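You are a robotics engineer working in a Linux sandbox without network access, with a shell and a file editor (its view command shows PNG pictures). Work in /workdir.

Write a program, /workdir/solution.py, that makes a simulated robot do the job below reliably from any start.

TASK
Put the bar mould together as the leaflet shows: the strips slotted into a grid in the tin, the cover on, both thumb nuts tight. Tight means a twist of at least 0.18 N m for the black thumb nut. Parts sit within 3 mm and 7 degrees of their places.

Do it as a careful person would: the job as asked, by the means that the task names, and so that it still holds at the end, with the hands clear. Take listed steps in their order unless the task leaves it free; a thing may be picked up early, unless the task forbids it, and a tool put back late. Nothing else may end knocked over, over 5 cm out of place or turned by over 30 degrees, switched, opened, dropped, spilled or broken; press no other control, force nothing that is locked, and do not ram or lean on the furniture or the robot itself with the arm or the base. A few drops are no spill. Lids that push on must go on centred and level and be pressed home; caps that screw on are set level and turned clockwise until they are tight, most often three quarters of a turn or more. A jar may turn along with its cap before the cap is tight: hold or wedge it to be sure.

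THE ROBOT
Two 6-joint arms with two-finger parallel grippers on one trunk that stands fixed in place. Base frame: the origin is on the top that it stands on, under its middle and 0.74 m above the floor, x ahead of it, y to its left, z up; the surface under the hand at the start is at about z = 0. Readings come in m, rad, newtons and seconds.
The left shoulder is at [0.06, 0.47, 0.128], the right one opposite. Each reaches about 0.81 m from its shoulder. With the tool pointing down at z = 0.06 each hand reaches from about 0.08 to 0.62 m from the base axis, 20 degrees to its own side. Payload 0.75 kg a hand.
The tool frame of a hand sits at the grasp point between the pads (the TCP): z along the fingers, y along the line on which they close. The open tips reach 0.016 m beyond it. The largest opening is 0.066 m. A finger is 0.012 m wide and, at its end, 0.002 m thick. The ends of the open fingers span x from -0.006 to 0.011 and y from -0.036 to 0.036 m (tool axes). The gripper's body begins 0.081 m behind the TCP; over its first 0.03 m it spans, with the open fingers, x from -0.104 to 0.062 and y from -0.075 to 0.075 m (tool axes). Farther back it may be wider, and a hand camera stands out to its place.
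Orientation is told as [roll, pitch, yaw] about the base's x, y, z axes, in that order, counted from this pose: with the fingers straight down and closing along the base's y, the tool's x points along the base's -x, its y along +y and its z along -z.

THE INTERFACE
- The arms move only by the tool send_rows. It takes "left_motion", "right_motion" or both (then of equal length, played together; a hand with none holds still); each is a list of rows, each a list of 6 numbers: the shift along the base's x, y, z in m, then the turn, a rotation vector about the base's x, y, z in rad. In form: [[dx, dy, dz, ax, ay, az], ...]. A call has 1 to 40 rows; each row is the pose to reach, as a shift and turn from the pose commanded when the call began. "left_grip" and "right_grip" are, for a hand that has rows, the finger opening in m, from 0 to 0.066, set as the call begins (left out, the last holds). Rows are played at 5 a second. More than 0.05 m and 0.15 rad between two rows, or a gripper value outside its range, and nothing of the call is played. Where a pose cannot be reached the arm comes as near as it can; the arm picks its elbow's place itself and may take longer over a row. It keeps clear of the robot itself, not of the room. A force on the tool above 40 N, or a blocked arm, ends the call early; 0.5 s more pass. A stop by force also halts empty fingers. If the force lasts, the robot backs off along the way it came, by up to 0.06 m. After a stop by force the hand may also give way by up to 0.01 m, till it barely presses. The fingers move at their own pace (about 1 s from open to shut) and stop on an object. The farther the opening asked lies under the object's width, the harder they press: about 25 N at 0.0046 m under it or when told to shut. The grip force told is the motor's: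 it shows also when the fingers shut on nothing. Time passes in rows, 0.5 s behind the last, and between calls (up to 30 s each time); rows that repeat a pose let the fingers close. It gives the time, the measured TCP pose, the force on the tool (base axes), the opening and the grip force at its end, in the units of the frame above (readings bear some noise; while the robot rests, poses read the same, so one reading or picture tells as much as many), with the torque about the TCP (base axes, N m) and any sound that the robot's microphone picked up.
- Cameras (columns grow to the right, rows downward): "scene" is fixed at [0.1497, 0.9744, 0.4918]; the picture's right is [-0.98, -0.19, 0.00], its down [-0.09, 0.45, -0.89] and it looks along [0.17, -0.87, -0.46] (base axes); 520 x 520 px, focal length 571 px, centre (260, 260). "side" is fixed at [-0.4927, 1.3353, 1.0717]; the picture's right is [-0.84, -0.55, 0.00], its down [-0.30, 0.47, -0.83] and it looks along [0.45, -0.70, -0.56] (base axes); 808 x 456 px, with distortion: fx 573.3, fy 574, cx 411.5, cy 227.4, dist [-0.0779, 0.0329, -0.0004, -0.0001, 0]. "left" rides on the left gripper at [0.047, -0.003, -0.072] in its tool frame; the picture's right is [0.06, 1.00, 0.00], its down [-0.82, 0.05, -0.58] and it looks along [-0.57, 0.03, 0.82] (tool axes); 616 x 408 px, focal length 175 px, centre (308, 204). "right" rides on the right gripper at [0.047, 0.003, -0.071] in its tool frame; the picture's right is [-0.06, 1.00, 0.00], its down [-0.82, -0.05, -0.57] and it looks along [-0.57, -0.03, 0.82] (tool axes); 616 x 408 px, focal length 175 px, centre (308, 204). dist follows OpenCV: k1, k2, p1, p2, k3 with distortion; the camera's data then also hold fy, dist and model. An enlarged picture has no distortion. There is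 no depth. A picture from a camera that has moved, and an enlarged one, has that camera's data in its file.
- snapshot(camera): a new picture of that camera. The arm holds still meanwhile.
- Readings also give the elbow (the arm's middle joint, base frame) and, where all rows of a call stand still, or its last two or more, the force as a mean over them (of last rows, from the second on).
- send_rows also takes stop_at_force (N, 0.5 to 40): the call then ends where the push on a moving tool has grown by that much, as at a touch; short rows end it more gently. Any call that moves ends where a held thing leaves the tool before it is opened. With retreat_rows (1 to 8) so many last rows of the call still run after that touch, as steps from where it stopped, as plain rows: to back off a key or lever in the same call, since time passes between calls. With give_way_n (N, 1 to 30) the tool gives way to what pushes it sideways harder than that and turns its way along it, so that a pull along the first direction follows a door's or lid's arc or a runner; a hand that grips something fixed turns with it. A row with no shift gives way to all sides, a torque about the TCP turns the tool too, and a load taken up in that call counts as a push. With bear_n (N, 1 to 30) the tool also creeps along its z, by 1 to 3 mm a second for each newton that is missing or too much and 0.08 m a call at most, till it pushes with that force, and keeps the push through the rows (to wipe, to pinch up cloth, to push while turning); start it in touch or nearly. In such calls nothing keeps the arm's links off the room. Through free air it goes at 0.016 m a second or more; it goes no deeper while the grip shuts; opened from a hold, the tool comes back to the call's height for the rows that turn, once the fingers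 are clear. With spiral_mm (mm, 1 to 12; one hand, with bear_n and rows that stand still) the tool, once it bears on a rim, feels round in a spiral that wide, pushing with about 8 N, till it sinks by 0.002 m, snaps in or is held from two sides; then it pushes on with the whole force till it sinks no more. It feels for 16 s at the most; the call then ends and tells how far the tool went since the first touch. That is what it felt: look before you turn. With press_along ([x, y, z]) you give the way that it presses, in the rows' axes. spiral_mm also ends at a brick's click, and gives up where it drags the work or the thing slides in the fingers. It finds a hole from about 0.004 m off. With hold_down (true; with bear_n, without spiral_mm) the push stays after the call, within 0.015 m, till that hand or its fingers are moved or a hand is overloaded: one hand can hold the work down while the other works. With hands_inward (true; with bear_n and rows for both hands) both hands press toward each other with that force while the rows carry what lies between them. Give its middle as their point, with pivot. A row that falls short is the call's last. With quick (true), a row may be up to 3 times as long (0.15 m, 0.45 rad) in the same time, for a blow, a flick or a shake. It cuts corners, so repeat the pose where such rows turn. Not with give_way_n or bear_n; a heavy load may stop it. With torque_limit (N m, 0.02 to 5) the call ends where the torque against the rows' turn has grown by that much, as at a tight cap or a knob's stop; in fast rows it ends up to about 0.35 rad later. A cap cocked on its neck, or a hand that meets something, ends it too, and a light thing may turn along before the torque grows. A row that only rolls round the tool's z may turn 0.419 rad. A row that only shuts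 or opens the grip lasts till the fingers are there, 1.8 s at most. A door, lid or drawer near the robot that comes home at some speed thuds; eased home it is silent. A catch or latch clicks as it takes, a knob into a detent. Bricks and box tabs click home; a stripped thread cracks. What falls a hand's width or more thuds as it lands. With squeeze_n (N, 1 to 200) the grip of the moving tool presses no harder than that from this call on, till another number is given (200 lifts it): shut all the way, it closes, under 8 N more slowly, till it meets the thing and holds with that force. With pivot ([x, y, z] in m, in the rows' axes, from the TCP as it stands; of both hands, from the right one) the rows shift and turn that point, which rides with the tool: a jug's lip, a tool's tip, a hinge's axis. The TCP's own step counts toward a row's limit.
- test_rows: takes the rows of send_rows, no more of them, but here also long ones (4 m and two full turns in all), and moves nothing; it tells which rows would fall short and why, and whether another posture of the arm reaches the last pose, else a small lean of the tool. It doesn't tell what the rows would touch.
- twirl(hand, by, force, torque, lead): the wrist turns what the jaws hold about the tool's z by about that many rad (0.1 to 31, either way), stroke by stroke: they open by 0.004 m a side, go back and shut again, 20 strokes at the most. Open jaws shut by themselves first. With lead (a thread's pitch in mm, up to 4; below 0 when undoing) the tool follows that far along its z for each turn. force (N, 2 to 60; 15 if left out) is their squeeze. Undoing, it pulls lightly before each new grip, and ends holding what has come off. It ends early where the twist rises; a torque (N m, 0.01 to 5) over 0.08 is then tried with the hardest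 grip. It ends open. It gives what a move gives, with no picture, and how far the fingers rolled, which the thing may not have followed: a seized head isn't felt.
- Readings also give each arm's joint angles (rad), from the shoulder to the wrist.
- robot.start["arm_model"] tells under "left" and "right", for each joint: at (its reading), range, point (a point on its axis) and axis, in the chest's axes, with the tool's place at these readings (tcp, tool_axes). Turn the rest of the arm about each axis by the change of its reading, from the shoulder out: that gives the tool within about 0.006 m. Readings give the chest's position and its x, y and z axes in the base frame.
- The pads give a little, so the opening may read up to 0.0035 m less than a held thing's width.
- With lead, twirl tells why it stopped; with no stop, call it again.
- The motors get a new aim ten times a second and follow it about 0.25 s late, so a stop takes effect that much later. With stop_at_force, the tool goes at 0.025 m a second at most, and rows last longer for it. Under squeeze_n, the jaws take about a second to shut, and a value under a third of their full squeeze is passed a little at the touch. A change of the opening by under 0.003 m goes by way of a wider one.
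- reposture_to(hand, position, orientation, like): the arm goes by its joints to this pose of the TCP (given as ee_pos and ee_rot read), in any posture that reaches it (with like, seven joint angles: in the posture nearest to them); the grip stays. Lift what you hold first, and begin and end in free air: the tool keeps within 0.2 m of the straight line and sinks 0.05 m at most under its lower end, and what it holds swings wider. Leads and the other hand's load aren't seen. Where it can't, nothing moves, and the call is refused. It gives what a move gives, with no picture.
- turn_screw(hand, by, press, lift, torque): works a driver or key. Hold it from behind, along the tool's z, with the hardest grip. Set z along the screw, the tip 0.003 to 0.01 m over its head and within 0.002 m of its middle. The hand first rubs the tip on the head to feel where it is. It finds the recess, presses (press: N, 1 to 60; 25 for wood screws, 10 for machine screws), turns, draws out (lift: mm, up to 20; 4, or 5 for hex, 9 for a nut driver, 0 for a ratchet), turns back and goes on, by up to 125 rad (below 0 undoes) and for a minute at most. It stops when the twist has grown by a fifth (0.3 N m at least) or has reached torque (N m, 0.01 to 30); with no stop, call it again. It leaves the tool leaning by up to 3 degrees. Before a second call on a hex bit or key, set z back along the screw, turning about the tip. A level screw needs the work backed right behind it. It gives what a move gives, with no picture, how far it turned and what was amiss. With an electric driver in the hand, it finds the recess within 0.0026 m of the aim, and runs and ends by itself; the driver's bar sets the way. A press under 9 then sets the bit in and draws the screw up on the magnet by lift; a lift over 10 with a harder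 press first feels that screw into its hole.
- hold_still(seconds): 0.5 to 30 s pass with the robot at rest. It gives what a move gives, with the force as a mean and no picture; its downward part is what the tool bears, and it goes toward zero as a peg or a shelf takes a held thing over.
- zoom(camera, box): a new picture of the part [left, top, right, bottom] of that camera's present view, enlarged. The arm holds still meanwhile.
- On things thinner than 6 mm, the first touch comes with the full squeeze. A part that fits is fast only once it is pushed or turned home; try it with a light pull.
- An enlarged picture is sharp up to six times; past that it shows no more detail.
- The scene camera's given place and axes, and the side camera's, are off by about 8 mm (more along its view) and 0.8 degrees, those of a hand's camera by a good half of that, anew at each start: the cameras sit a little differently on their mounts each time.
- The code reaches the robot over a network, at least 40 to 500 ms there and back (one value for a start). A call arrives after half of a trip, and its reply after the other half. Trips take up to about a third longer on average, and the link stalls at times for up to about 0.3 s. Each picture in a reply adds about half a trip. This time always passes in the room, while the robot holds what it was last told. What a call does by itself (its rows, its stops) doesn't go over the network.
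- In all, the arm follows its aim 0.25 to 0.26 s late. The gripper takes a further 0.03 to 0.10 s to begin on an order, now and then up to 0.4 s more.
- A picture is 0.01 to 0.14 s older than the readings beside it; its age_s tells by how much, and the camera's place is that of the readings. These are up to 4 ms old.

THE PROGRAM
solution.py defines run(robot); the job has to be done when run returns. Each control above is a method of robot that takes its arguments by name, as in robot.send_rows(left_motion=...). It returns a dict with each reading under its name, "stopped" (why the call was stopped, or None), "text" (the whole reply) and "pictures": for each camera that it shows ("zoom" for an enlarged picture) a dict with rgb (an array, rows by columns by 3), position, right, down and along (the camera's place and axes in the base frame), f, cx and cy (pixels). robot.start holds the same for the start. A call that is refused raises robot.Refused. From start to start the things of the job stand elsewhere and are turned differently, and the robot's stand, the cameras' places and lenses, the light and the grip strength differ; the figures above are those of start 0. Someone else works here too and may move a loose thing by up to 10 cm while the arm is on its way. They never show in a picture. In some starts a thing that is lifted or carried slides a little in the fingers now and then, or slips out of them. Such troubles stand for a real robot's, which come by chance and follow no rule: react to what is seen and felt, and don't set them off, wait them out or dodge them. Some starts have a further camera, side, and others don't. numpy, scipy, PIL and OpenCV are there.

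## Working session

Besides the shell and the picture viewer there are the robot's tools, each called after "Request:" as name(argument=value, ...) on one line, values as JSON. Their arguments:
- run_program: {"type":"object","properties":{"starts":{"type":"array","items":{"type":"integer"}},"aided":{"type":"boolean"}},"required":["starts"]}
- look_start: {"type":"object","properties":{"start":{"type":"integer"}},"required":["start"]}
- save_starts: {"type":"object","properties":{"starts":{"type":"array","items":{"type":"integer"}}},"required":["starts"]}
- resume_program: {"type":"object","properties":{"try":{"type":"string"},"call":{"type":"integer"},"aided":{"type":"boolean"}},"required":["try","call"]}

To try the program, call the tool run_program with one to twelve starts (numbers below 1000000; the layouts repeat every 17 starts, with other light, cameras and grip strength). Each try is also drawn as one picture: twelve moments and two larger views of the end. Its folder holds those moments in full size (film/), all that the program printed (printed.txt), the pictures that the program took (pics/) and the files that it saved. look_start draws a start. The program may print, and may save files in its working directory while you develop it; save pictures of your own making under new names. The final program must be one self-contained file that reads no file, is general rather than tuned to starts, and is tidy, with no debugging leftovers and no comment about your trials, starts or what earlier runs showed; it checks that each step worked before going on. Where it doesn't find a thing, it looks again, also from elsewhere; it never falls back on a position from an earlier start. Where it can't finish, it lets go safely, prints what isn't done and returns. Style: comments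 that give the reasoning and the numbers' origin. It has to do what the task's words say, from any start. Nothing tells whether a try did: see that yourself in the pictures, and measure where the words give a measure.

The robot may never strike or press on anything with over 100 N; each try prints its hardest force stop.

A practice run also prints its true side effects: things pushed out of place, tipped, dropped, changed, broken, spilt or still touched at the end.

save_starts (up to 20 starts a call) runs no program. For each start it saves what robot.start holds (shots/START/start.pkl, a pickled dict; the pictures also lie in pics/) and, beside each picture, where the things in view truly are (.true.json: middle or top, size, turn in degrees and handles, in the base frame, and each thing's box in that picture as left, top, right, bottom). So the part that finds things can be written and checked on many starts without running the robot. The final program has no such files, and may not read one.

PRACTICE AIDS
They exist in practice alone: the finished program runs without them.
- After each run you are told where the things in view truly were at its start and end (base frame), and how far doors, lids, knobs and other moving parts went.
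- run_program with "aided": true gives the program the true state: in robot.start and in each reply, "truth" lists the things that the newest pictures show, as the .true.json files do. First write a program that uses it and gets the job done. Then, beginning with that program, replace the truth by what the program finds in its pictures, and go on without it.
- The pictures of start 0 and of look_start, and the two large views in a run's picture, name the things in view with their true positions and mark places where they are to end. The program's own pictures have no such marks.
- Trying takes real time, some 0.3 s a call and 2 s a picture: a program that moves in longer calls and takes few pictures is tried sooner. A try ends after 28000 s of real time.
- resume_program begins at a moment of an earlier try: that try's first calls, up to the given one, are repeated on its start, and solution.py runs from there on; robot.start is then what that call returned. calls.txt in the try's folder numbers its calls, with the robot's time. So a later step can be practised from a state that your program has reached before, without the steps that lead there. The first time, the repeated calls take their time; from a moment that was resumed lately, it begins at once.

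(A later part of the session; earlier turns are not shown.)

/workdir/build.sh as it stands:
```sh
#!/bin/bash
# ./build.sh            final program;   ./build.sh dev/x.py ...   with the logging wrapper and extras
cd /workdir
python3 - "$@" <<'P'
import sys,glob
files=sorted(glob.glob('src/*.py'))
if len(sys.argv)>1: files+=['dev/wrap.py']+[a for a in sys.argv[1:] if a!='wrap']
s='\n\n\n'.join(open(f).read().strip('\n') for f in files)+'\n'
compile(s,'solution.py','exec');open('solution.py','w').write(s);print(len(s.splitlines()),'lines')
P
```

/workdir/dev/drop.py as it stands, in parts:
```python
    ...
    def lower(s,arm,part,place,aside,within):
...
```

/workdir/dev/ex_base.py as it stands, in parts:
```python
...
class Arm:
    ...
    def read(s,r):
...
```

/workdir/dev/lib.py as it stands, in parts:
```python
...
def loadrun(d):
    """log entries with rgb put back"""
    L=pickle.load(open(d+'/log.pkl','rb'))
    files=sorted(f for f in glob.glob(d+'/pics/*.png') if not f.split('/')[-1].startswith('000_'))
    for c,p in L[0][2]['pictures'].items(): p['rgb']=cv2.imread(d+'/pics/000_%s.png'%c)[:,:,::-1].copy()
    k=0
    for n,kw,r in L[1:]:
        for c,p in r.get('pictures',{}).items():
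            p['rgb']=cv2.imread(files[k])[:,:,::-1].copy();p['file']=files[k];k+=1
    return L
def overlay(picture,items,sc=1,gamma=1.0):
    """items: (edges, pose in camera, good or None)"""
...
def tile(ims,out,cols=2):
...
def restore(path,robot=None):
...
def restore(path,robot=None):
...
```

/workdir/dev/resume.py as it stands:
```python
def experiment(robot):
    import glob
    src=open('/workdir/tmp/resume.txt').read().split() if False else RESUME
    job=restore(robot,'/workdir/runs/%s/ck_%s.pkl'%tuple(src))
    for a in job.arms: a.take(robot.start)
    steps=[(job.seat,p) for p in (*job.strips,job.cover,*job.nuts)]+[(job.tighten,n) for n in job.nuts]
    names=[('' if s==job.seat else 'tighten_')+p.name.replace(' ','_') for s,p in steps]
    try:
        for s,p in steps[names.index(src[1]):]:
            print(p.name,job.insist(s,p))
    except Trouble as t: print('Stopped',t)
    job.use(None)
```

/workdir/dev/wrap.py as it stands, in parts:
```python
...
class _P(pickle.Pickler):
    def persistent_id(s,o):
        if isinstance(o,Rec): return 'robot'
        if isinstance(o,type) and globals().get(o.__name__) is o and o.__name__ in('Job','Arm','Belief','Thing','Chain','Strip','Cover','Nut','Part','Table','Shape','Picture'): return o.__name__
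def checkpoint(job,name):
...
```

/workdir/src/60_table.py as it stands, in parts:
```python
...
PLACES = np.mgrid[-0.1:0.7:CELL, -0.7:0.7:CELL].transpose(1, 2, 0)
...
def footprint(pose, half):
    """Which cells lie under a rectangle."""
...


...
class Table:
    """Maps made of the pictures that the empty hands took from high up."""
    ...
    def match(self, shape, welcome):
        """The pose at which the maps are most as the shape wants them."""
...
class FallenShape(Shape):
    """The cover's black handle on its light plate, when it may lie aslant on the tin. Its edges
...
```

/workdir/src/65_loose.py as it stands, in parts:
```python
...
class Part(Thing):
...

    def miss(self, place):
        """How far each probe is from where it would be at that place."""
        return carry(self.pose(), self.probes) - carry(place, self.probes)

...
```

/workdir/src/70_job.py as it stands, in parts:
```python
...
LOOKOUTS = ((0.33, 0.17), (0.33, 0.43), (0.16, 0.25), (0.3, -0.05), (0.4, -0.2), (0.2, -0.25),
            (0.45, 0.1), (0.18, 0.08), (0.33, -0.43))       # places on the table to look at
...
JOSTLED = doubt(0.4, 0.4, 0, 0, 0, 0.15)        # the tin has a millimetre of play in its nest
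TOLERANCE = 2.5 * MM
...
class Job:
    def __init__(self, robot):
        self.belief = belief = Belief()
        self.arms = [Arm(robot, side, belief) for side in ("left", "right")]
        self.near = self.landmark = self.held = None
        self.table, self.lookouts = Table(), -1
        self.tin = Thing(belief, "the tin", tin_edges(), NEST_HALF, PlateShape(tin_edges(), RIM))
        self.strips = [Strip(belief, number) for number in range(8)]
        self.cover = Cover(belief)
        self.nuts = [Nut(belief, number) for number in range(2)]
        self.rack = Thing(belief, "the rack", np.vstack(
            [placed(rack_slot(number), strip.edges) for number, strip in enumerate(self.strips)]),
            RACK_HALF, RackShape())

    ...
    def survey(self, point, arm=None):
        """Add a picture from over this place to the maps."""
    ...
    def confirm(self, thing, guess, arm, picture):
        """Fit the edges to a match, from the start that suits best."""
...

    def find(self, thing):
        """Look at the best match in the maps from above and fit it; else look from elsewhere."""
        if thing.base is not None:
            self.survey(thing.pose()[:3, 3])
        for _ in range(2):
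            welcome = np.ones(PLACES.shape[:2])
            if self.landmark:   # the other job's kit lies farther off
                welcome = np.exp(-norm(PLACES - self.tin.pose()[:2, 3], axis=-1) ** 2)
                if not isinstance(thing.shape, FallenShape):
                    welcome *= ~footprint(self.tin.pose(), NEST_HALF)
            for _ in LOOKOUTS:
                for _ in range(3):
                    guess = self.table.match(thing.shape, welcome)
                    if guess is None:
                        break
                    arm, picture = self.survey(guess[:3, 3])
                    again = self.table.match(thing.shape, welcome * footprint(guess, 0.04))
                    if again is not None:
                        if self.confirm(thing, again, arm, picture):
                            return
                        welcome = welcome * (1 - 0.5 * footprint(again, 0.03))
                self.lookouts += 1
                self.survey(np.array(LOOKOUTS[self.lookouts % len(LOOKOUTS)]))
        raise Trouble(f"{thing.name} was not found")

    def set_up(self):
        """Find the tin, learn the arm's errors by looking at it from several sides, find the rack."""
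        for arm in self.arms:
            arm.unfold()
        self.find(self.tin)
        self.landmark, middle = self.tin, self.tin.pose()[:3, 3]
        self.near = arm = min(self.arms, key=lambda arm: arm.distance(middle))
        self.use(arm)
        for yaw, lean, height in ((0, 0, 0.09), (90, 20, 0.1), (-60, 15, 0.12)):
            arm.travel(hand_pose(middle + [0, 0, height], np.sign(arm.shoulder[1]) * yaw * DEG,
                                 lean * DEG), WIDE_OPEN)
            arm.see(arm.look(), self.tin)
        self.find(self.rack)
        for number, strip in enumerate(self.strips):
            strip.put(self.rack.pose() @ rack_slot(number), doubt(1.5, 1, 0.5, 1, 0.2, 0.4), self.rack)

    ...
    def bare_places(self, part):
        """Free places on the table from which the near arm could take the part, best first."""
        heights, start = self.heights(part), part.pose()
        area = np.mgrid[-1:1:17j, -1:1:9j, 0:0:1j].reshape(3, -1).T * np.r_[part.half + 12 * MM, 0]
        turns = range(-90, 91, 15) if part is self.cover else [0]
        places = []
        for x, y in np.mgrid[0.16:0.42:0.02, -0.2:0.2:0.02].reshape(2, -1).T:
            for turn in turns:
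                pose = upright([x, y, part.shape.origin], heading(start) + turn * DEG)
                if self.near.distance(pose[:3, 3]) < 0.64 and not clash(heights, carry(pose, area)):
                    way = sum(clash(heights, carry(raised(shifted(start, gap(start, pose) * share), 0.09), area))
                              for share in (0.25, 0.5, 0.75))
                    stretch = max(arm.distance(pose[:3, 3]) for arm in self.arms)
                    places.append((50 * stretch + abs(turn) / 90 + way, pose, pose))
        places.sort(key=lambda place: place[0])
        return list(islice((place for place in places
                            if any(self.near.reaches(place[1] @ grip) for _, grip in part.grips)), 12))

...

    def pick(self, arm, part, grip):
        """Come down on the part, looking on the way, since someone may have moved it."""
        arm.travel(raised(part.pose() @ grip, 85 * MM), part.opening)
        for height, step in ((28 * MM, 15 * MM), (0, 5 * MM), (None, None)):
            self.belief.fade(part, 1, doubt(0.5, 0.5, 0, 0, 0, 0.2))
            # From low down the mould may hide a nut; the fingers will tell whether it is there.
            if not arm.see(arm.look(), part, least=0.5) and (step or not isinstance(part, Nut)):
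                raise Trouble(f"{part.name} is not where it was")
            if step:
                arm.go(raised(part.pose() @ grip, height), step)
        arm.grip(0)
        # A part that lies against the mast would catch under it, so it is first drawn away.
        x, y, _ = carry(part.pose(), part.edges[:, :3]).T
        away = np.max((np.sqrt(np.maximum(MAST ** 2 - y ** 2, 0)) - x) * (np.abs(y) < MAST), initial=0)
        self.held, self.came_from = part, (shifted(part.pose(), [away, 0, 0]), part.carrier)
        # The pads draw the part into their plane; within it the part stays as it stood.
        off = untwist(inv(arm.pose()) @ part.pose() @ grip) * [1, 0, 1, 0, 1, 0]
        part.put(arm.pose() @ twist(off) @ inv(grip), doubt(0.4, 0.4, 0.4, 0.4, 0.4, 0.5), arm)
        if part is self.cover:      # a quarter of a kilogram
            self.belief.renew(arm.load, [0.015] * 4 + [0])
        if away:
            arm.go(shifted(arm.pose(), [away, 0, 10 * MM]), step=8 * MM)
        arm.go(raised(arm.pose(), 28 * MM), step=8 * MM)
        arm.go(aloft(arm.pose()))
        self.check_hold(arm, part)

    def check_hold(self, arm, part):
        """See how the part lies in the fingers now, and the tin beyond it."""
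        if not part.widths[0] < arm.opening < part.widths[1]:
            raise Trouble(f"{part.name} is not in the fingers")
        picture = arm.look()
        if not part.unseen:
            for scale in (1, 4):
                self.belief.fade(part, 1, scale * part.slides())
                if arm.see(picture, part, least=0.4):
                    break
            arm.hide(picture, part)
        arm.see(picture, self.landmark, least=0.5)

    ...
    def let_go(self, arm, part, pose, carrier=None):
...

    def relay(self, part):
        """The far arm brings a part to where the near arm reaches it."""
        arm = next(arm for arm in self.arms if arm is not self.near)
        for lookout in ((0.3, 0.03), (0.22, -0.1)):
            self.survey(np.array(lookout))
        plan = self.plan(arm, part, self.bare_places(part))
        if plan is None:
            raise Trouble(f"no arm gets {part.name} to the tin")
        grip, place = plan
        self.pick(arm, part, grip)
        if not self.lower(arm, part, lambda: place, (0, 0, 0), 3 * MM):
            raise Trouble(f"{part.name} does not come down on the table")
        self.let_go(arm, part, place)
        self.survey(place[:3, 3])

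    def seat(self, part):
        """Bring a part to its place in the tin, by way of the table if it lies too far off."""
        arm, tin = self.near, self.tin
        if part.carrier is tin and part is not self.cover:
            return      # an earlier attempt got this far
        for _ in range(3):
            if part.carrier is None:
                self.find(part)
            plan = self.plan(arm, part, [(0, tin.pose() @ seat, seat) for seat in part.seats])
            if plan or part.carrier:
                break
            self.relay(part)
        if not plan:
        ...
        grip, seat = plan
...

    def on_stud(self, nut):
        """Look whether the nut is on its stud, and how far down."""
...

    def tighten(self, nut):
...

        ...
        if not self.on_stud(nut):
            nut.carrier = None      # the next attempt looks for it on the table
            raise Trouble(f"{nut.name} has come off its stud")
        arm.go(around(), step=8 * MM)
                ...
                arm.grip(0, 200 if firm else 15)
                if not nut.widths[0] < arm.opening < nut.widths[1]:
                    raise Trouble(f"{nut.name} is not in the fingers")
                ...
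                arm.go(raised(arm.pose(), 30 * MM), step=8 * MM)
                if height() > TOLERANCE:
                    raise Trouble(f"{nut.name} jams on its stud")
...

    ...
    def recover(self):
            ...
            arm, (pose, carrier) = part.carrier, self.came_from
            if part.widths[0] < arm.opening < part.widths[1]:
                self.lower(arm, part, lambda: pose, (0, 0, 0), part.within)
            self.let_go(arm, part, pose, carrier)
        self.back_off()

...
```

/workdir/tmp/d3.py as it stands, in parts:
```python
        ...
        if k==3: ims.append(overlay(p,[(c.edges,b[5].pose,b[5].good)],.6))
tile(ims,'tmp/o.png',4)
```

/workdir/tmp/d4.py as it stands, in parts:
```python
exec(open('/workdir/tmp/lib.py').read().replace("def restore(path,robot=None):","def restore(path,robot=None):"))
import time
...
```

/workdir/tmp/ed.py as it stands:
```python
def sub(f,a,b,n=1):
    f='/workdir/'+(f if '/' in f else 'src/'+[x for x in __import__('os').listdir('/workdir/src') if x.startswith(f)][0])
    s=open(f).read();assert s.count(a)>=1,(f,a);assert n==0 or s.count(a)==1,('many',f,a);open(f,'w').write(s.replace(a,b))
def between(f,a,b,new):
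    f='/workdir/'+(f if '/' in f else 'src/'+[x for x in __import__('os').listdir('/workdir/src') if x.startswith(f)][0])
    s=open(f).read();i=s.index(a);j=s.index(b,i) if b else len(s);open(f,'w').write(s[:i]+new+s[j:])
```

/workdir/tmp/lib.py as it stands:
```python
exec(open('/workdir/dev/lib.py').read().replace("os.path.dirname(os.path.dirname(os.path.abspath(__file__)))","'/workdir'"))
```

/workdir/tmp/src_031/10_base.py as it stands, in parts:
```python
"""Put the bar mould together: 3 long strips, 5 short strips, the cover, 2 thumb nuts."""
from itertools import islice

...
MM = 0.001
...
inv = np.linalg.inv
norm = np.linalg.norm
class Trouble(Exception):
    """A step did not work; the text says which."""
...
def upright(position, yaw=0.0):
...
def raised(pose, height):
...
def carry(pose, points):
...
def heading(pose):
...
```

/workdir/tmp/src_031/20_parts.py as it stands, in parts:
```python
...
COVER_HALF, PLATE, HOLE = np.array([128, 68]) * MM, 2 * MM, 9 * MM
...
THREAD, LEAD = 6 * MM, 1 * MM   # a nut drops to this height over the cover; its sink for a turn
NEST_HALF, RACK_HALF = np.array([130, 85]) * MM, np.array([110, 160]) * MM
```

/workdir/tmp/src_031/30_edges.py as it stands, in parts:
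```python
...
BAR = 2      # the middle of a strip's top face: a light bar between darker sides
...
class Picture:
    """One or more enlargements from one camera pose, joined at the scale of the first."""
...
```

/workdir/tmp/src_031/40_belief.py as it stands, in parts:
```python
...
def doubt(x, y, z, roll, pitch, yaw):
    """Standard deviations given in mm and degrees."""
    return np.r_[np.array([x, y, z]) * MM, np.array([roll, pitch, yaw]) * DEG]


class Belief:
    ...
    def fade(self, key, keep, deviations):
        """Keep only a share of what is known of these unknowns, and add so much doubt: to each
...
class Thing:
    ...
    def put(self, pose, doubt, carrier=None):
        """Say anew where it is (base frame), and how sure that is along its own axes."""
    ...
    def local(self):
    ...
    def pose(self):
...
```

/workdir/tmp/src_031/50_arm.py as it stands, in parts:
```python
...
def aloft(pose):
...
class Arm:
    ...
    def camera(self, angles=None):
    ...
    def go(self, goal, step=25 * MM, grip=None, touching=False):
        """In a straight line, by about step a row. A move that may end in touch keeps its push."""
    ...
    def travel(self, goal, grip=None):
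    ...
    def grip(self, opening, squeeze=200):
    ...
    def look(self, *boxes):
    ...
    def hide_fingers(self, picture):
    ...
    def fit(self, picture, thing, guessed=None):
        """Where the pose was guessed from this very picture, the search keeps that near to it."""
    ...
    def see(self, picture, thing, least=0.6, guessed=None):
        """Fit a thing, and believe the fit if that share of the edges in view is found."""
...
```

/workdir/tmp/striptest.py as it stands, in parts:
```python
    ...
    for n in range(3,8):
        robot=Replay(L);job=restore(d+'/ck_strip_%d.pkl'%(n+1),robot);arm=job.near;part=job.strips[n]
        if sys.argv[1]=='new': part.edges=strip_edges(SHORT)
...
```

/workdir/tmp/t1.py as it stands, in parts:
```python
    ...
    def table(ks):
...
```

```bash
cd /workdir; cat > tmp/e.py <<'E'
exec(open('/workdir/tmp/ed.py').read())
between('70','    def find(','    def set_up','''    def find(self, thing):
        """Look at the best match in the maps from above and fit it; else look from elsewhere."""
        if thing.base is not None:
            self.survey(thing.pose()[:3, 3])
        welcome = np.ones(PLACES.shape[:2])
        if self.landmark:       # the other job's kit lies farther off
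            welcome = np.exp(-norm(PLACES - self.tin.pose()[:2, 3], axis=-1) ** 2)
            if not isinstance(thing.shape, FallenShape):
                welcome *= ~footprint(self.tin.pose(), NEST_HALF)
        for _ in LOOKOUTS:
            for _ in range(3):
                guess = self.table.match(thing.shape, welcome)
                if guess is None:
                    break
                arm, picture = self.survey(guess[:3, 3])
                again = self.table.match(thing.shape, welcome * footprint(guess, 0.04))
                if again is not None:
                    if self.confirm(thing, again, arm, picture):
                        return
                    welcome *= 1 - 0.5 * footprint(again, 0.03)
            self.survey(np.array(next(self.lookouts)))
        raise Trouble(f"{thing.name} was not found")

''')
sub('70','Table(), -1','Table(), cycle(LOOKOUTS)')
sub('10','import islice','import cycle, islice')
sub('70','''        turns = range(-90, 91, 15) if part is self.cover else [0]
''','''        turns, z = (range(-90, 91, 15), PLATE) if part is self.cover else ([0], 0)
''')
sub('70','[x, y, part.shape.origin]','[x, y, z]')
between('70','    def pick(','        # A part that lies against','''    def pick(self, arm, part, grip):
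        """Come down on the part, looking on the way, since someone may have moved it."""
        def over(height):
            return part.pose() @ raised(grip, height)

        arm.travel(over(85 * MM), part.opening)
        for height, step in ((28 * MM, 15 * MM), (0, 5 * MM), (None, None)):
            self.belief.fade(part, 1, doubt(0.5, 0.5, 0, 0, 0, 0.2))
            # From low down the mould may hide a nut; the fingers will tell whether it is there.
            if not arm.see(arm.look(), part, least=0.5) and (step or not isinstance(part, Nut)):
                raise Trouble(f"{part.name} is not where it was")
            if step:
                arm.go(over(height), step)
        arm.grip(0)
        if not part.fills(arm):
            arm.grip(part.opening)
            raise Trouble(f"the fingers do not close on {part.name}")
''')
sub('70','''        arm.go(aloft(arm.pose()))
        self.check_hold''','''        level = upright(part.pose()[:3, 3], heading(part.pose()))
        arm.go(aloft(level @ inv(part.local())))
        self.check_hold''')
sub('70','if not part.widths[0] < arm.opening < part.widths[1]:','if not part.fills(arm):')
sub('70','if not nut.widths[0] < arm.opening < nut.widths[1]:','if not nut.fills(arm):')
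sub('70','''            if part.widths[0] < arm.opening < part.widths[1]:
                self.lower(arm, part, lambda: pose, (0, 0, 0), part.within)
''','''            if part.fills(arm):
                self.lower(arm, part, lambda: pose, (0, 0, 0), part.within)
            elif part is self.cover:
                pose, carrier, part.shape = part.pose(), None, FallenShape()
                self.belief.fade(self.tin, 1, 2 * JOSTLED)
''')
sub('70','''        self.let_go(arm, part, place)
        self.survey(place[:3, 3])
''','''        self.let_go(arm, part, place)
''')
between('70','''        if part is self.cover:
            self.landmark = part''','    def on_stud','''        if part is not self.cover:
            arm.see(arm.look(), self.landmark)
        elif arm.see(arm.look(), part) and norm(part.miss(tin.pose() @ seat), axis=1).max() < TOLERANCE:
            self.landmark = part
        else:
            part.put(part.pose(), part.play)
            part.shape = FallenShape()
            raise Trouble("the cover does not sit in its place")

''')
sub('70','if part.carrier is tin and part is not self.cover:','if part.carrier is tin:')
sub('70','if height() > TOLERANCE:','if height() > THREAD - 2 * LEAD:')
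sub('70','''            nut.carrier = None      # the next attempt looks for it on the table
''','''            nut.put(nut.pose(), nut.play)       # the next attempt looks for it on the table
''')
sub('65','''    def miss(self, place):''','''    def fills(self, arm):
        """Whether the shut fingers read as they do on this part."""
        return self.widths[0] < arm.opening < self.widths[1]

    def miss(self, place):''')
E
python3 tmp/e.py; grep -n "cycle" src/*.py; python3 - <<'E'
import pickle,itertools
try: print(pickle.loads(pickle.dumps(itertools.cycle((1,2)))))
except Exception as e: print(e)
import sys;print(sys.version)
E
sed -i "s/in('Job','Arm','Belief','Thing','Chain','Strip','Cover','Nut','Part','Table','Shape','Picture')/in('Job','Arm','Belief','Thing','Chain','Strip','Cover','Nut','Part','Table','Shape','Picture','PlateShape','FallenShape','NutShape','RackShape')/" dev/wrap.py; grep -c RackShape dev/wrap.py; echo "DROPS=2" > dev/d2.py; ./build.sh wrap dev/d2.py dev/drop.py; cat sumry.py
```

```text
src/10_base.py:2:from itertools import cycle, islice
src/70_job.py:18:        self.table, self.lookouts = Table(), cycle(LOOKOUTS)
<itertools.cycle object at 0x7f907f55ff80>
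3.13.15 (main, Aug  5 2026, 12:25:43) [GCC 15.3.0]
1
1650 lines
import sys,glob,re,pickle,numpy as np
for d in sorted(glob.glob('runs/%s_start*'%sys.argv[1]),key=lambda d:int(d.split('start')[1])):
    n=int(d.split('start')[1]);P=open(d+'/printed.txt').read().split('\n')
    tr=[l.replace('Trouble: ','').replace('thumb ','') for l in P if l.startswith(('Trouble','Not done','Traceback'))]
    done=sum(l.endswith((' is tight',' is in its place')) for l in P)
    print(n,'L%d'%(n%17),'done',done,[l for l in P if l.startswith('calls')],'; '.join(tr)[:400])<stdin>:2: DeprecationWarning: Pickle, copy, and deepcopy support will be removed from itertools in Python 3.14.
```

Request:
run_program(starts=[411,412,413,414,415,416,417,418], aided=true)

```text
start 411: the program ran to its end; ended at 329 s after 152 calls; force stops 0; side effects: none; picture: runs/032_start411/film.png
truly, at the start (base frame, m): long slotted strip middle [0.241, 0.4, 0.019], turned -90.0 degrees; long slotted strip middle [0.277, 0.4, 0.019], turned -90.0 degrees; long slotted strip middle [0.313, 0.4, 0.019], turned -90.0 degrees; short slotted strip middle [0.349, 0.4, 0.019], turned -90.0 degrees; short slotted strip middle [0.385, 0.4, 0.019], turned -90.0 degrees; short slotted strip middle [0.421, 0.4, 0.019], turned -90.0 degrees; short slotted strip middle [0.457, 0.4, 0.019], turned -90.0 degrees; short slotted strip middle [0.493, 0.4, 0.019], turned -90.0 degrees; bar mould cover middle [0.243, -0.135, 0.016], turned -14.0 degrees; black thumb nut middle [0.194, 0.134, 0.008], turned 177.0 degrees; black thumb nut middle [0.457, -0.128, 0.008], turned 77.0 degrees; thin guide pillar middle [0.437, -0.37, 0.054], turned -90.0 degrees; dark punch middle [0.367, -0.37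, 0.032], turned -90.0 degrees; thick guide pillar middle [0.437, -0.31, 0.054], turned -90.0 degrees; brass stop pin middle [0.302, -0.37, 0.019], turned -90.0 degrees; dark punch middle [0.367, -0.31, 0.032], turned -90.0 degrees
truly, at the end (base frame, m): long slotted strip middle [0.241, 0.4, 0.019], turned -90.0 degrees; long slotted strip middle [0.277, 0.4, 0.019], turned -90.0 degrees; long slotted strip middle [0.313, 0.4, 0.019], turned -90.0 degrees; short slotted strip middle [0.349, 0.4, 0.019], turned -90.0 degrees; short slotted strip middle [0.385, 0.4, 0.019], turned -90.0 degrees; short slotted strip middle [0.421, 0.4, 0.019], turned -90.0 degrees; short slotted strip middle [0.457, 0.4, 0.019], turned -90.0 degrees; short slotted strip middle [0.493, 0.4, 0.019], turned -90.0 degrees; bar mould cover middle [0.367, 0.135, 0.058], turned 90.0 degrees; black thumb nut middle [0.198, 0.137, 0.008], turned 177.0 degrees; black thumb nut middle [0.457, -0.128, 0.008], turned 77.0 degrees; dark punch middle [0.367, -0.37, 0.032], turned -90.0 degrees; brass stop pin middle [0.302, -0.37, 0.019], turned -90.0 degrees; round die middle [0.247, -0.465, 0.014], turned -90.0 degrees; dark punch middle [0.367, -0.31, 0.032], turned -90.0 degrees; thin guide pillar middle [0.437, -0.37, 0.054], turned -90.0 degrees
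drop 0.42 from [225.76  60.85 101.88] 83 -> ([0.216, 0.061, 0.027], 86.0, 5)
Trouble: dropped
drop 1.71 from [351.87 148.18  83.03] 90 -> ([0.308, 0.145, 0.058], 98.0, 0)
Trouble: dropped
seated True
calls 153 real 321

start 412: the program ran to its end; ended at 318 s after 177 calls; force stops 0; side effects: none; picture: runs/032_start412/film.png
truly, at the start (base frame, m): long slotted strip middle [0.241, 0.4, 0.019], turned -90.0 degrees; long slotted strip middle [0.277, 0.4, 0.019], turned -90.0 degrees; long slotted strip middle [0.313, 0.4, 0.019], turned -90.0 degrees; short slotted strip middle [0.349, 0.4, 0.019], turned -90.0 degrees; short slotted strip middle [0.385, 0.4, 0.019], turned -90.0 degrees; short slotted strip middle [0.421, 0.4, 0.019], turned -90.0 degrees; short slotted strip middle [0.457, 0.4, 0.019], turned -90.0 degrees; short slotted strip middle [0.493, 0.4, 0.019], turned -90.0 degrees; bar mould cover middle [0.363, -0.156, 0.016], turned 3.0 degrees; black thumb nut middle [0.489, 0.234, 0.008], turned 169.0 degrees; black thumb nut middle [0.422, -0.024, 0.008], turned -166.0 degrees; thin guide pillar middle [0.437, -0.37, 0.054], turned -90.0 degrees; dark punch middle [0.367, -0.37, 0.032], turned -90.0 degrees; thick guide pillar middle [0.437, -0.31, 0.054], turned -90.0 degrees; brass stop pin middle [0.302, -0.37, 0.019], turned -90.0 degrees; dark punch middle [0.367, -0.31, 0.032], turned -90.0 degrees
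truly, at the end (base frame, m): long slotted strip middle [0.241, 0.4, 0.019], turned -90.0 degrees; long slotted strip middle [0.277, 0.4, 0.019], turned -90.0 degrees; long slotted strip middle [0.313, 0.4, 0.019], turned -90.0 degrees; short slotted strip middle [0.349, 0.4, 0.019], turned -90.0 degrees; short slotted strip middle [0.385, 0.4, 0.019], turned -90.0 degrees; short slotted strip middle [0.421, 0.4, 0.019], turned -90.0 degrees; short slotted strip middle [0.457, 0.4, 0.019], turned -90.0 degrees; short slotted strip middle [0.493, 0.4, 0.019], turned -90.0 degrees; bar mould cover middle [0.367, 0.136, 0.058], turned 90.0 degrees; black thumb nut middle [0.489, 0.234, 0.008], turned 169.0 degrees; black thumb nut middle [0.422, -0.024, 0.008], turned -166.0 degrees; dark punch middle [0.367, -0.37, 0.032], turned -90.0 degrees; brass stop pin middle [0.302, -0.37, 0.019], turned -90.0 degrees; round die middle [0.247, -0.465, 0.014], turned -90.0 degrees; dark punch middle [0.367, -0.31, 0.032], turned -90.0 degrees; thin guide pillar middle [0.437, -0.37, 0.054], turned -90.0 degrees
drop 1.21 from [316.7  163.99  85.39] 91 -> ([0.251, 0.157, 0.04], 90.0, 22)
Trouble: dropped
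drop 1.99 from [364.18 139.94  81.52] 90 -> ([0.367, 0.136, 0.058], 90.0, 0)
Trouble: dropped
seated True
calls 178 real 302

start 413: the program ran to its end; ended at 424 s after 192 calls; force stops 0; side effects: none; picture: runs/032_start413/film.png
truly, at the start (base frame, m): long slotted strip middle [0.241, 0.4, 0.019], turned -90.0 degrees; long slotted strip middle [0.277, 0.4, 0.019], turned -90.0 degrees; long slotted strip middle [0.313, 0.4, 0.019], turned -90.0 degrees; short slotted strip middle [0.349, 0.4, 0.019], turned -90.0 degrees; short slotted strip middle [0.385, 0.4, 0.019], turned -90.0 degrees; short slotted strip middle [0.421, 0.4, 0.019], turned -90.0 degrees; short slotted strip middle [0.457, 0.4, 0.019], turned -90.0 degrees; short slotted strip middle [0.493, 0.4, 0.019], turned -90.0 degrees; bar mould cover middle [0.201, -0.153, 0.016], turned 157.0 degrees; black thumb nut middle [0.14, 0.346, 0.008], turned -3.0 degrees; black thumb nut middle [0.228, 0.026, 0.008], turned -42.0 degrees; thin guide pillar middle [0.437, -0.37, 0.054], turned -90.0 degrees; dark punch middle [0.367, -0.37, 0.032], turned -90.0 degrees; thick guide pillar middle [0.437, -0.31, 0.054], turned -90.0 degrees; brass stop pin middle [0.302, -0.37, 0.019], turned -90.0 degrees; dark punch middle [0.367, -0.31, 0.032], turned -90.0 degrees
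truly, at the end (base frame, m): long slotted strip middle [0.241, 0.4, 0.019], turned -90.0 degrees; long slotted strip middle [0.277, 0.4, 0.019], turned -90.0 degrees; long slotted strip middle [0.313, 0.4, 0.019], turned -90.0 degrees; short slotted strip middle [0.349, 0.4, 0.019], turned -90.0 degrees; short slotted strip middle [0.385, 0.4, 0.019], turned -90.0 degrees; short slotted strip middle [0.421, 0.4, 0.019], turned -90.0 degrees; short slotted strip middle [0.457, 0.4, 0.019], turned -90.0 degrees; short slotted strip middle [0.493, 0.4, 0.019], turned -90.0 degrees; bar mould cover middle [0.366, 0.136, 0.058], turned 90.0 degrees; black thumb nut middle [0.14, 0.346, 0.008], turned -3.0 degrees; black thumb nut middle [0.228, 0.026, 0.008], turned -42.0 degrees; dark punch middle [0.367, -0.37, 0.032], turned -90.0 degrees; brass stop pin middle [0.302, -0.37, 0.019], turned -90.0 degrees; thin guide pillar middle [0.437, -0.37, 0.054], turned -90.0 degrees; dark punch middle [0.367, -0.31, 0.032], turned -90.0 degrees; round die middle [0.247, -0.465, 0.014], turned -90.0 degrees
Trouble: the cover is not where it was
drop 1.56 from [341.26 146.36  82.44] 89 -> ([0.331, 0.15, 0.066], 90.0, 14)
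Trouble: dropped
drop 1.99 from [367.65 135.05  83.25] 89 -> ([0.366, 0.139, 0.074], 90.0, 0)
Trouble: dropped
seated True
calls 193 real 354

start 414: the program ran to its end; ended at 249 s after 139 calls; force stops 0; side effects: none; picture: runs/032_start414/film.png
truly, at the start (base frame, m): long slotted strip middle [0.241, 0.4, 0.019], turned -90.0 degrees; long slotted strip middle [0.277, 0.4, 0.019], turned -90.0 degrees; long slotted strip middle [0.313, 0.4, 0.019], turned -90.0 degrees; short slotted strip middle [0.349, 0.4, 0.019], turned -90.0 degrees; short slotted strip middle [0.385, 0.4, 0.019], turned -90.0 degrees; short slotted strip middle [0.421, 0.4, 0.019], turned -90.0 degrees; short slotted strip middle [0.457, 0.4, 0.019], turned -90.0 degrees; short slotted strip middle [0.493, 0.4, 0.019], turned -90.0 degrees; bar mould cover middle [0.37, -0.169, 0.016], turned -2.0 degrees; black thumb nut middle [0.161, 0.049, 0.008], turned 12.0 degrees; black thumb nut middle [0.444, -0.035, 0.008], turned 174.0 degrees; bar mould tin middle [0.367, 0.135, 0.032], turned -90.0 degrees; dark punch middle [0.367, -0.31, 0.032], turned -90.0 degrees; brass stop pin middle [0.302, -0.31, 0.019], turned -90.0 degrees; leaflet middle [0.62, 0.158, 0.133], turned -92.0 degrees; thick guide pillar middle [0.437, -0.31, 0.054], turned -90.0 degrees
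truly, at the end (base frame, m): long slotted strip middle [0.241, 0.4, 0.019], turned -90.0 degrees; long slotted strip middle [0.277, 0.4, 0.019], turned -90.0 degrees; long slotted strip middle [0.313, 0.4, 0.019], turned -90.0 degrees; short slotted strip middle [0.349, 0.4, 0.019], turned -90.0 degrees; short slotted strip middle [0.385, 0.4, 0.019], turned -90.0 degrees; short slotted strip middle [0.421, 0.4, 0.019], turned -90.0 degrees; short slotted strip middle [0.457, 0.4, 0.019], turned -90.0 degrees; short slotted strip middle [0.493, 0.4, 0.019], turned -90.0 degrees; bar mould cover middle [0.367, 0.136, 0.058], turned -90.0 degrees; black thumb nut middle [0.161, 0.049, 0.008], turned 12.0 degrees; black thumb nut middle [0.444, -0.035, 0.008], turned 174.0 degrees; dark punch middle [0.367, -0.37, 0.032], turned -90.0 degrees; brass stop pin middle [0.302, -0.37, 0.019], turned -90.0 degrees; round die middle [0.247, -0.465, 0.014], turned -90.0 degrees; dark punch middle [0.367, -0.31, 0.032], turned -90.0 degrees; thin guide pillar middle [0.437, -0.37, 0.054], turned -90.0 degrees
drop 0.91 from [294.69 152.5  107.4 ] -85 -> ([0.258, 0.146, 0.041], -90.0, 23)
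Trouble: dropped
drop 0.88 from [302.07 166.54  96.35] 91 -> ([0.262, 0.165, 0.042], -90.0, 24)
Trouble: dropped
seated True
calls 140 real 271

start 415: the program ran to its end; ended at 272 s after 145 calls; force stops 0; side effects: none; picture: runs/032_start415/film.png
truly, at the start (base frame, m): long slotted strip middle [0.241, 0.4, 0.019], turned -90.0 degrees; long slotted strip middle [0.277, 0.4, 0.019], turned -90.0 degrees; long slotted strip middle [0.313, 0.4, 0.019], turned -90.0 degrees; short slotted strip middle [0.349, 0.4, 0.019], turned -90.0 degrees; short slotted strip middle [0.385, 0.4, 0.019], turned -90.0 degrees; short slotted strip middle [0.421, 0.4, 0.019], turned -90.0 degrees; short slotted strip middle [0.457, 0.4, 0.019], turned -90.0 degrees; short slotted strip middle [0.493, 0.4, 0.019], turned -90.0 degrees; bar mould cover middle [0.442, -0.158, 0.016], turned 12.0 degrees; black thumb nut middle [0.036, 0.265, 0.008], turned 164.0 degrees; black thumb nut middle [0.233, 0.185, 0.008], turned 3.0 degrees; thin guide pillar middle [0.437, -0.37, 0.054], turned -90.0 degrees; dark punch middle [0.367, -0.37, 0.032], turned -90.0 degrees; thick guide pillar middle [0.437, -0.31, 0.054], turned -90.0 degrees; brass stop pin middle [0.302, -0.37, 0.019], turned -90.0 degrees; dark punch middle [0.367, -0.31, 0.032], turned -90.0 degrees
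truly, at the end (base frame, m): long slotted strip middle [0.241, 0.4, 0.019], turned -90.0 degrees; long slotted strip middle [0.277, 0.4, 0.019], turned -90.0 degrees; long slotted strip middle [0.313, 0.4, 0.019], turned -90.0 degrees; short slotted strip middle [0.349, 0.4, 0.019], turned -90.0 degrees; short slotted strip middle [0.385, 0.4, 0.019], turned -90.0 degrees; short slotted strip middle [0.421, 0.4, 0.019], turned -90.0 degrees; short slotted strip middle [0.457, 0.4, 0.019], turned -90.0 degrees; short slotted strip middle [0.493, 0.4, 0.019], turned -90.0 degrees; bar mould cover middle [0.367, 0.134, 0.058], turned 90.0 degrees; black thumb nut middle [0.036, 0.265, 0.008], turned 164.0 degrees; black thumb nut middle [0.202, 0.185, 0.008], turned 19.0 degrees; dark punch middle [0.367, -0.37, 0.032], turned -90.0 degrees; brass stop pin middle [0.302, -0.37, 0.019], turned -90.0 degrees; round die middle [0.247, -0.465, 0.014], turned -90.0 degrees; dark punch middle [0.367, -0.31, 0.032], turned -90.0 degrees; thin guide pillar middle [0.437, -0.37, 0.054], turned -90.0 degrees
drop 1.74 from [358.67 141.54  85.05] 91 -> ([0.345, 0.143, 0.07], 91.0, 14)
Trouble: dropped
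drop 1.15 from [320.51 160.4   87.56] 90 -> ([0.257, 0.161, 0.041], 90.0, 23)
Trouble: dropped
seated True
calls 146 real 273

start 416: the program ran to its end; ended at 256 s after 138 calls; force stops 0; side effects: none; picture: runs/032_start416/film.png
truly, at the start (base frame, m): long slotted strip middle [0.241, 0.45, 0.019], turned -90.0 degrees; long slotted strip middle [0.277, 0.45, 0.019], turned -90.0 degrees; long slotted strip middle [0.313, 0.45, 0.019], turned -90.0 degrees; short slotted strip middle [0.349, 0.45, 0.019], turned -90.0 degrees; short slotted strip middle [0.385, 0.45, 0.019], turned -90.0 degrees; short slotted strip middle [0.421, 0.45, 0.019], turned -90.0 degrees; short slotted strip middle [0.457, 0.45, 0.019], turned -90.0 degrees; short slotted strip middle [0.493, 0.45, 0.019], turned -90.0 degrees; bar mould cover middle [0.253, -0.098, 0.016], turned -139.0 degrees; black thumb nut middle [0.241, 0.21, 0.008], turned 69.0 degrees; black thumb nut middle [0.481, 0.179, 0.008], turned -52.0 degrees; bar mould tin middle [0.367, 0.185, 0.032], turned -90.0 degrees; dark punch middle [0.367, -0.26, 0.032], turned -90.0 degrees; brass stop pin middle [0.302, -0.26, 0.019], turned -90.0 degrees; thick guide pillar middle [0.437, -0.26, 0.054], turned -90.0 degrees; dark punch middle [0.367, -0.32, 0.032], turned -90.0 degrees
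truly, at the end (base frame, m): long slotted strip middle [0.241, 0.45, 0.019], turned -90.0 degrees; long slotted strip middle [0.277, 0.45, 0.019], turned -90.0 degrees; long slotted strip middle [0.313, 0.45, 0.019], turned -90.0 degrees; short slotted strip middle [0.349, 0.45, 0.019], turned -90.0 degrees; short slotted strip middle [0.385, 0.45, 0.019], turned -90.0 degrees; short slotted strip middle [0.421, 0.45, 0.019], turned -90.0 degrees; short slotted strip middle [0.457, 0.45, 0.019], turned -90.0 degrees; short slotted strip middle [0.493, 0.45, 0.019], turned -90.0 degrees; bar mould cover middle [0.368, 0.184, 0.058], turned -90.0 degrees; black thumb nut middle [0.241, 0.21, 0.008], turned 69.0 degrees; black thumb nut middle [0.481, 0.179, 0.008], turned -52.0 degrees; dark punch middle [0.367, -0.32, 0.032], turned -90.0 degrees; round die middle [0.247, -0.415, 0.014], turned -90.0 degrees; round die middle [0.247, -0.47, 0.014], turned -90.0 degrees; brass stop pin middle [0.302, -0.32, 0.019], turned -90.0 degrees; thin guide pillar middle [0.437, -0.32, 0.054], turned -90.0 degrees
drop 0.58 from [250.92 124.71 105.77] 88 -> ([0.239, 0.128, 0.038], -90.0, 19)
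Trouble: dropped
drop 1.74 from [352.29 191.97  81.81] 89 -> ([0.345, 0.194, 0.07], -91.0, 14)
Trouble: dropped
seated True
calls 139 real 271

start 417: the program ran to its end; ended at 243 s after 136 calls; force stops 0; side effects: none; picture: runs/032_start417/film.png
truly, at the start (base frame, m): long slotted strip middle [0.241, 0.4, 0.019], turned -90.0 degrees; long slotted strip middle [0.277, 0.4, 0.019], turned -90.0 degrees; long slotted strip middle [0.313, 0.4, 0.019], turned -90.0 degrees; short slotted strip middle [0.349, 0.4, 0.019], turned -90.0 degrees; short slotted strip middle [0.385, 0.4, 0.019], turned -90.0 degrees; short slotted strip middle [0.421, 0.4, 0.019], turned -90.0 degrees; short slotted strip middle [0.457, 0.4, 0.019], turned -90.0 degrees; short slotted strip middle [0.493, 0.4, 0.019], turned -90.0 degrees; bar mould cover middle [0.248, -0.127, 0.016], turned 163.0 degrees; black thumb nut middle [0.471, 0.087, 0.008], turned -81.0 degrees; black thumb nut middle [0.241, 0.103, 0.008], turned -29.0 degrees; thin guide pillar middle [0.437, -0.37, 0.054], turned -90.0 degrees; dark punch middle [0.367, -0.37, 0.032], turned -90.0 degrees; thick guide pillar middle [0.437, -0.31, 0.054], turned -90.0 degrees; brass stop pin middle [0.302, -0.37, 0.019], turned -90.0 degrees; dark punch middle [0.367, -0.31, 0.032], turned -90.0 degrees
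truly, at the end (base frame, m): long slotted strip middle [0.241, 0.4, 0.019], turned -90.0 degrees; long slotted strip middle [0.277, 0.4, 0.019], turned -90.0 degrees; long slotted strip middle [0.313, 0.4, 0.019], turned -90.0 degrees; short slotted strip middle [0.349, 0.4, 0.019], turned -90.0 degrees; short slotted strip middle [0.385, 0.4, 0.019], turned -90.0 degrees; short slotted strip middle [0.421, 0.4, 0.019], turned -90.0 degrees; short slotted strip middle [0.457, 0.4, 0.019], turned -90.0 degrees; short slotted strip middle [0.493, 0.4, 0.019], turned -90.0 degrees; bar mould cover middle [0.367, 0.135, 0.058], turned 90.0 degrees; black thumb nut middle [0.471, 0.087, 0.008], turned -81.0 degrees; black thumb nut middle [0.225, 0.097, 0.008], turned -30.0 degrees; dark punch middle [0.367, -0.37, 0.032], turned -90.0 degrees; brass stop pin middle [0.302, -0.37, 0.019], turned -90.0 degrees; thin guide pillar middle [0.437, -0.37, 0.054], turned -90.0 degrees; dark punch middle [0.367, -0.31, 0.032], turned -90.0 degrees; round die middle [0.247, -0.465, 0.014], turned -90.0 degrees
drop 1.39 from [327.03 152.55  85.66] 90 -> ([0.307, 0.154, 0.06], 90.0, 14)
Trouble: dropped
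drop 0.54 from [303.18 164.95  94.2 ] 90 -> ([0.203, 0.159, 0.028], 81.0, 8)
Trouble: dropped
seated True
calls 137 real 267

start 418: the program ran to its end; ended at 180 s after 98 calls; force stops 0; side effects: none; picture: runs/032_start418/film.png
truly, at the start (base frame, m): long slotted strip middle [0.191, 0.5, 0.019], turned -90.0 degrees; long slotted strip middle [0.227, 0.5, 0.019], turned -90.0 degrees; long slotted strip middle [0.263, 0.5, 0.019], turned -90.0 degrees; short slotted strip middle [0.299, 0.5, 0.019], turned -90.0 degrees; short slotted strip middle [0.335, 0.5, 0.019], turned -90.0 degrees; short slotted strip middle [0.371, 0.5, 0.019], turned -90.0 degrees; short slotted strip middle [0.407, 0.5, 0.019], turned -90.0 degrees; short slotted strip middle [0.443, 0.5, 0.019], turned -90.0 degrees; bar mould cover middle [0.279, -0.049, 0.016], turned -164.0 degrees; black thumb nut middle [0.191, 0.214, 0.008], turned -52.0 degrees; black thumb nut middle [0.435, 0.169, 0.008], turned -164.0 degrees; silver stripper bar middle [0.402, -0.495, 0.016], turned -90.0 degrees; blue punch plate middle [0.462, -0.495, 0.017], turned -90.0 degrees; leaflet middle [0.596, -0.495, 0.133], turned -90.0 degrees; thin guide pillar middle [0.387, -0.27, 0.054], turned -90.0 degrees; dark punch middle [0.317, -0.27, 0.032], turned -90.0 degrees
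truly, at the end (base frame, m): long slotted strip middle [0.191, 0.5, 0.019], turned -90.0 degrees; long slotted strip middle [0.227, 0.5, 0.019], turned -90.0 degrees; long slotted strip middle [0.263, 0.5, 0.019], turned -90.0 degrees; short slotted strip middle [0.299, 0.5, 0.019], turned -90.0 degrees; short slotted strip middle [0.335, 0.5, 0.019], turned -90.0 degrees; short slotted strip middle [0.371, 0.5, 0.019], turned -90.0 degrees; short slotted strip middle [0.407, 0.5, 0.019], turned -90.0 degrees; short slotted strip middle [0.443, 0.5, 0.019], turned -90.0 degrees; bar mould cover middle [0.316, 0.235, 0.058], turned 90.0 degrees; black thumb nut middle [0.195, 0.215, 0.008], turned -56.0 degrees; black thumb nut middle [0.435, 0.169, 0.008], turned -164.0 degrees; dark punch middle [0.317, -0.27, 0.032], turned -90.0 degrees; round die middle [0.197, -0.42, 0.014], turned -90.0 degrees; round die middle [0.197, -0.365, 0.014], turned -90.0 degrees; thin guide pillar middle [0.387, -0.27, 0.054], turned -90.0 degrees; silver stripper bar middle [0.402, -0.495, 0.016], turned -90.0 degrees
drop 2.14 from [311.25 237.26  83.73] -90 -> ([0.316, 0.234, 0.058], 90.0, 0)
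Trouble: dropped
drop 0.61 from [265.85 257.55 100.91] 90 -> ([0.172, 0.263, 0.029], 88.0, 10)
Trouble: dropped
seated True
calls 99 real 213
```

```bash
cd /workdir; cat > tmp/s1.py <<'E'
exec(open('/workdir/tmp/lib.py').read())
np.set_printoptions(precision=1)
ims=[]
names=['strip_%d'%n for n in range(2,9)]+['the_cover']
for d in sorted(glob.glob('runs/028_start*')):
    L=loadrun(d);out=[]
    for n,name in enumerate(names):
        j=restore(d+'/ck_%s.pkl'%name);arm=j.near
        assert L[j.call][0]=='zoom'
        p=Picture([L[j.call][2]['pictures']['zoom']]);arm.hide_fingers(p)
        s=j.strips[n];seat=s.pose()
        s.put(seat,doubt(1,.7,3,.5,1.5,.4),j.tin)
        f=arm.fit(p,s);bar=s.edges[:,9]==BAR
        W=arm.camera()@f.pose;m=(carry(W,s.probes)-carry(seat,s.probes))[:,2]*1000
        o='%d/%d%s'%(f.good.sum(),f.shown.sum(),m.round().astype(int))
        if n<7 and n!=2:
            s2=j.strips[n+1];s2.put(j.tin.pose()@s2.seats[0],doubt(1,.7,3,.5,1.5,.4),j.tin);g=arm.fit(p,s2);o+='(%d/%d)'%(g.good.sum(),g.shown.sum())
        out.append(o.replace(' ',','))
        if n in(1,5) and len(ims)<6: ims.append(overlay(p,[(s.edges,f.pose,f.good)],.8))
    print(d[-3:],' '.join(out),flush=True)
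    del L
tile(ims,'tmp/o.png',3)
E
python3 tmp/s1.py
```

```text
225 53/65[-1,,0](4/34) 52/68[-2,-1](5/40) 53/66[-2,-1] 39/42[2,5](2/24) 40/43[2,6](1/25) 41/44[1,4](1/25) 41/44[2,6](1/26) 33/36[2,6]
306 46/68[-1,,0](3/36) 31/65[-1,,6](3/35) 33/68[-2,-1] 41/44[3,5](1/25) 41/44[2,5](1/27) 40/44[2,5](1/25) 35/44[4,6](1/24) 27/44[3,5]
308 54/68[-2,,0](4/36) 38/65[-2,,0](3/35) 23/64[2,0] 41/44[1,4](1/23) 41/44[2,5](1/23) 38/44[2,4](1/23) 32/44[1,4](1/24) 26/44[2,5]
309 41/64[-2,,0](4/37) 22/61[-2,,6](3/36) 23/63[1,0] 41/44[3,4](1/26) 41/44[5,7](2/27) 38/44[5,7](1/27) 35/44[5,7](1/26) 28/44[5,7]
310 52/65[-2,-2](4/36) 51/65[-2,,0](3/34) 50/65[-3,-1] 40/43[2,5](1/23) 41/44[2,5](1/24) 41/44[2,5](2/23) 37/40[2,4](1/24) 38/41[3,5]
311 36/61[-2,-1](4/34) 30/63[-2,-1](2/35) 44/59[-2,-1] 41/44[1,4](1/22) 41/44[2,5](1/23) 40/44[2,5](1/23) 37/44[2,5](1/23) 28/44[2,5]
312 42/64[-2,,1](4/34) 52/63[-2,,0](2/34) 48/64[-1,,6] 41/44[1,4](1/24) 41/44[2,4](1/25) 41/44[1,4](1/24) 36/44[2,5](1/23) 35/44[3,5]
313 46/68[-1,-1](4/35) 35/65[-2,-1](3/34) 33/64[-2,,6] 41/44[2,5](1/23) 41/44[2,4](1/24) 41/44[1,4](1/24) 36/44[2,4](1/23) 27/44[1,4]
314 56/66[-1,,1](4/34) 58/68[-1,-1](3/34) 53/65[-2,-1] 41/44[1,4](1/24) 41/44[2,4](1/23) 41/44[3,5](1/22) 41/44[5,3](1/23) 41/44[4,2]
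315 44/64[-1,,0](4/35) 35/63[-1,,6](3/36) 30/64[-2,-1] 41/44[2,5](1/25) 41/44[2,5](1/25) 39/44[2,5](1/23) 36/44[1,4](1/24) 31/44[1,5]
316 26/68[-1,26](2/31) 39/68[-1,-1](4/37) 31/68[,0,-3] 41/44[5,2](2/26) 41/44[5,2](1/27) 41/44[5,2](2/27) 35/44[5,2](1/24) 30/44[5,3]
317 51/62[-2,-1](5/39) 4/65[-1,,5](5/37) 0/68[,-5,-12] 3/38[12,,6](0/24) 4/33[,-7,-11](0/25) 0/40[0,0](0/25) 2/41[4,7](0/24) 2/44[,6,11]
```

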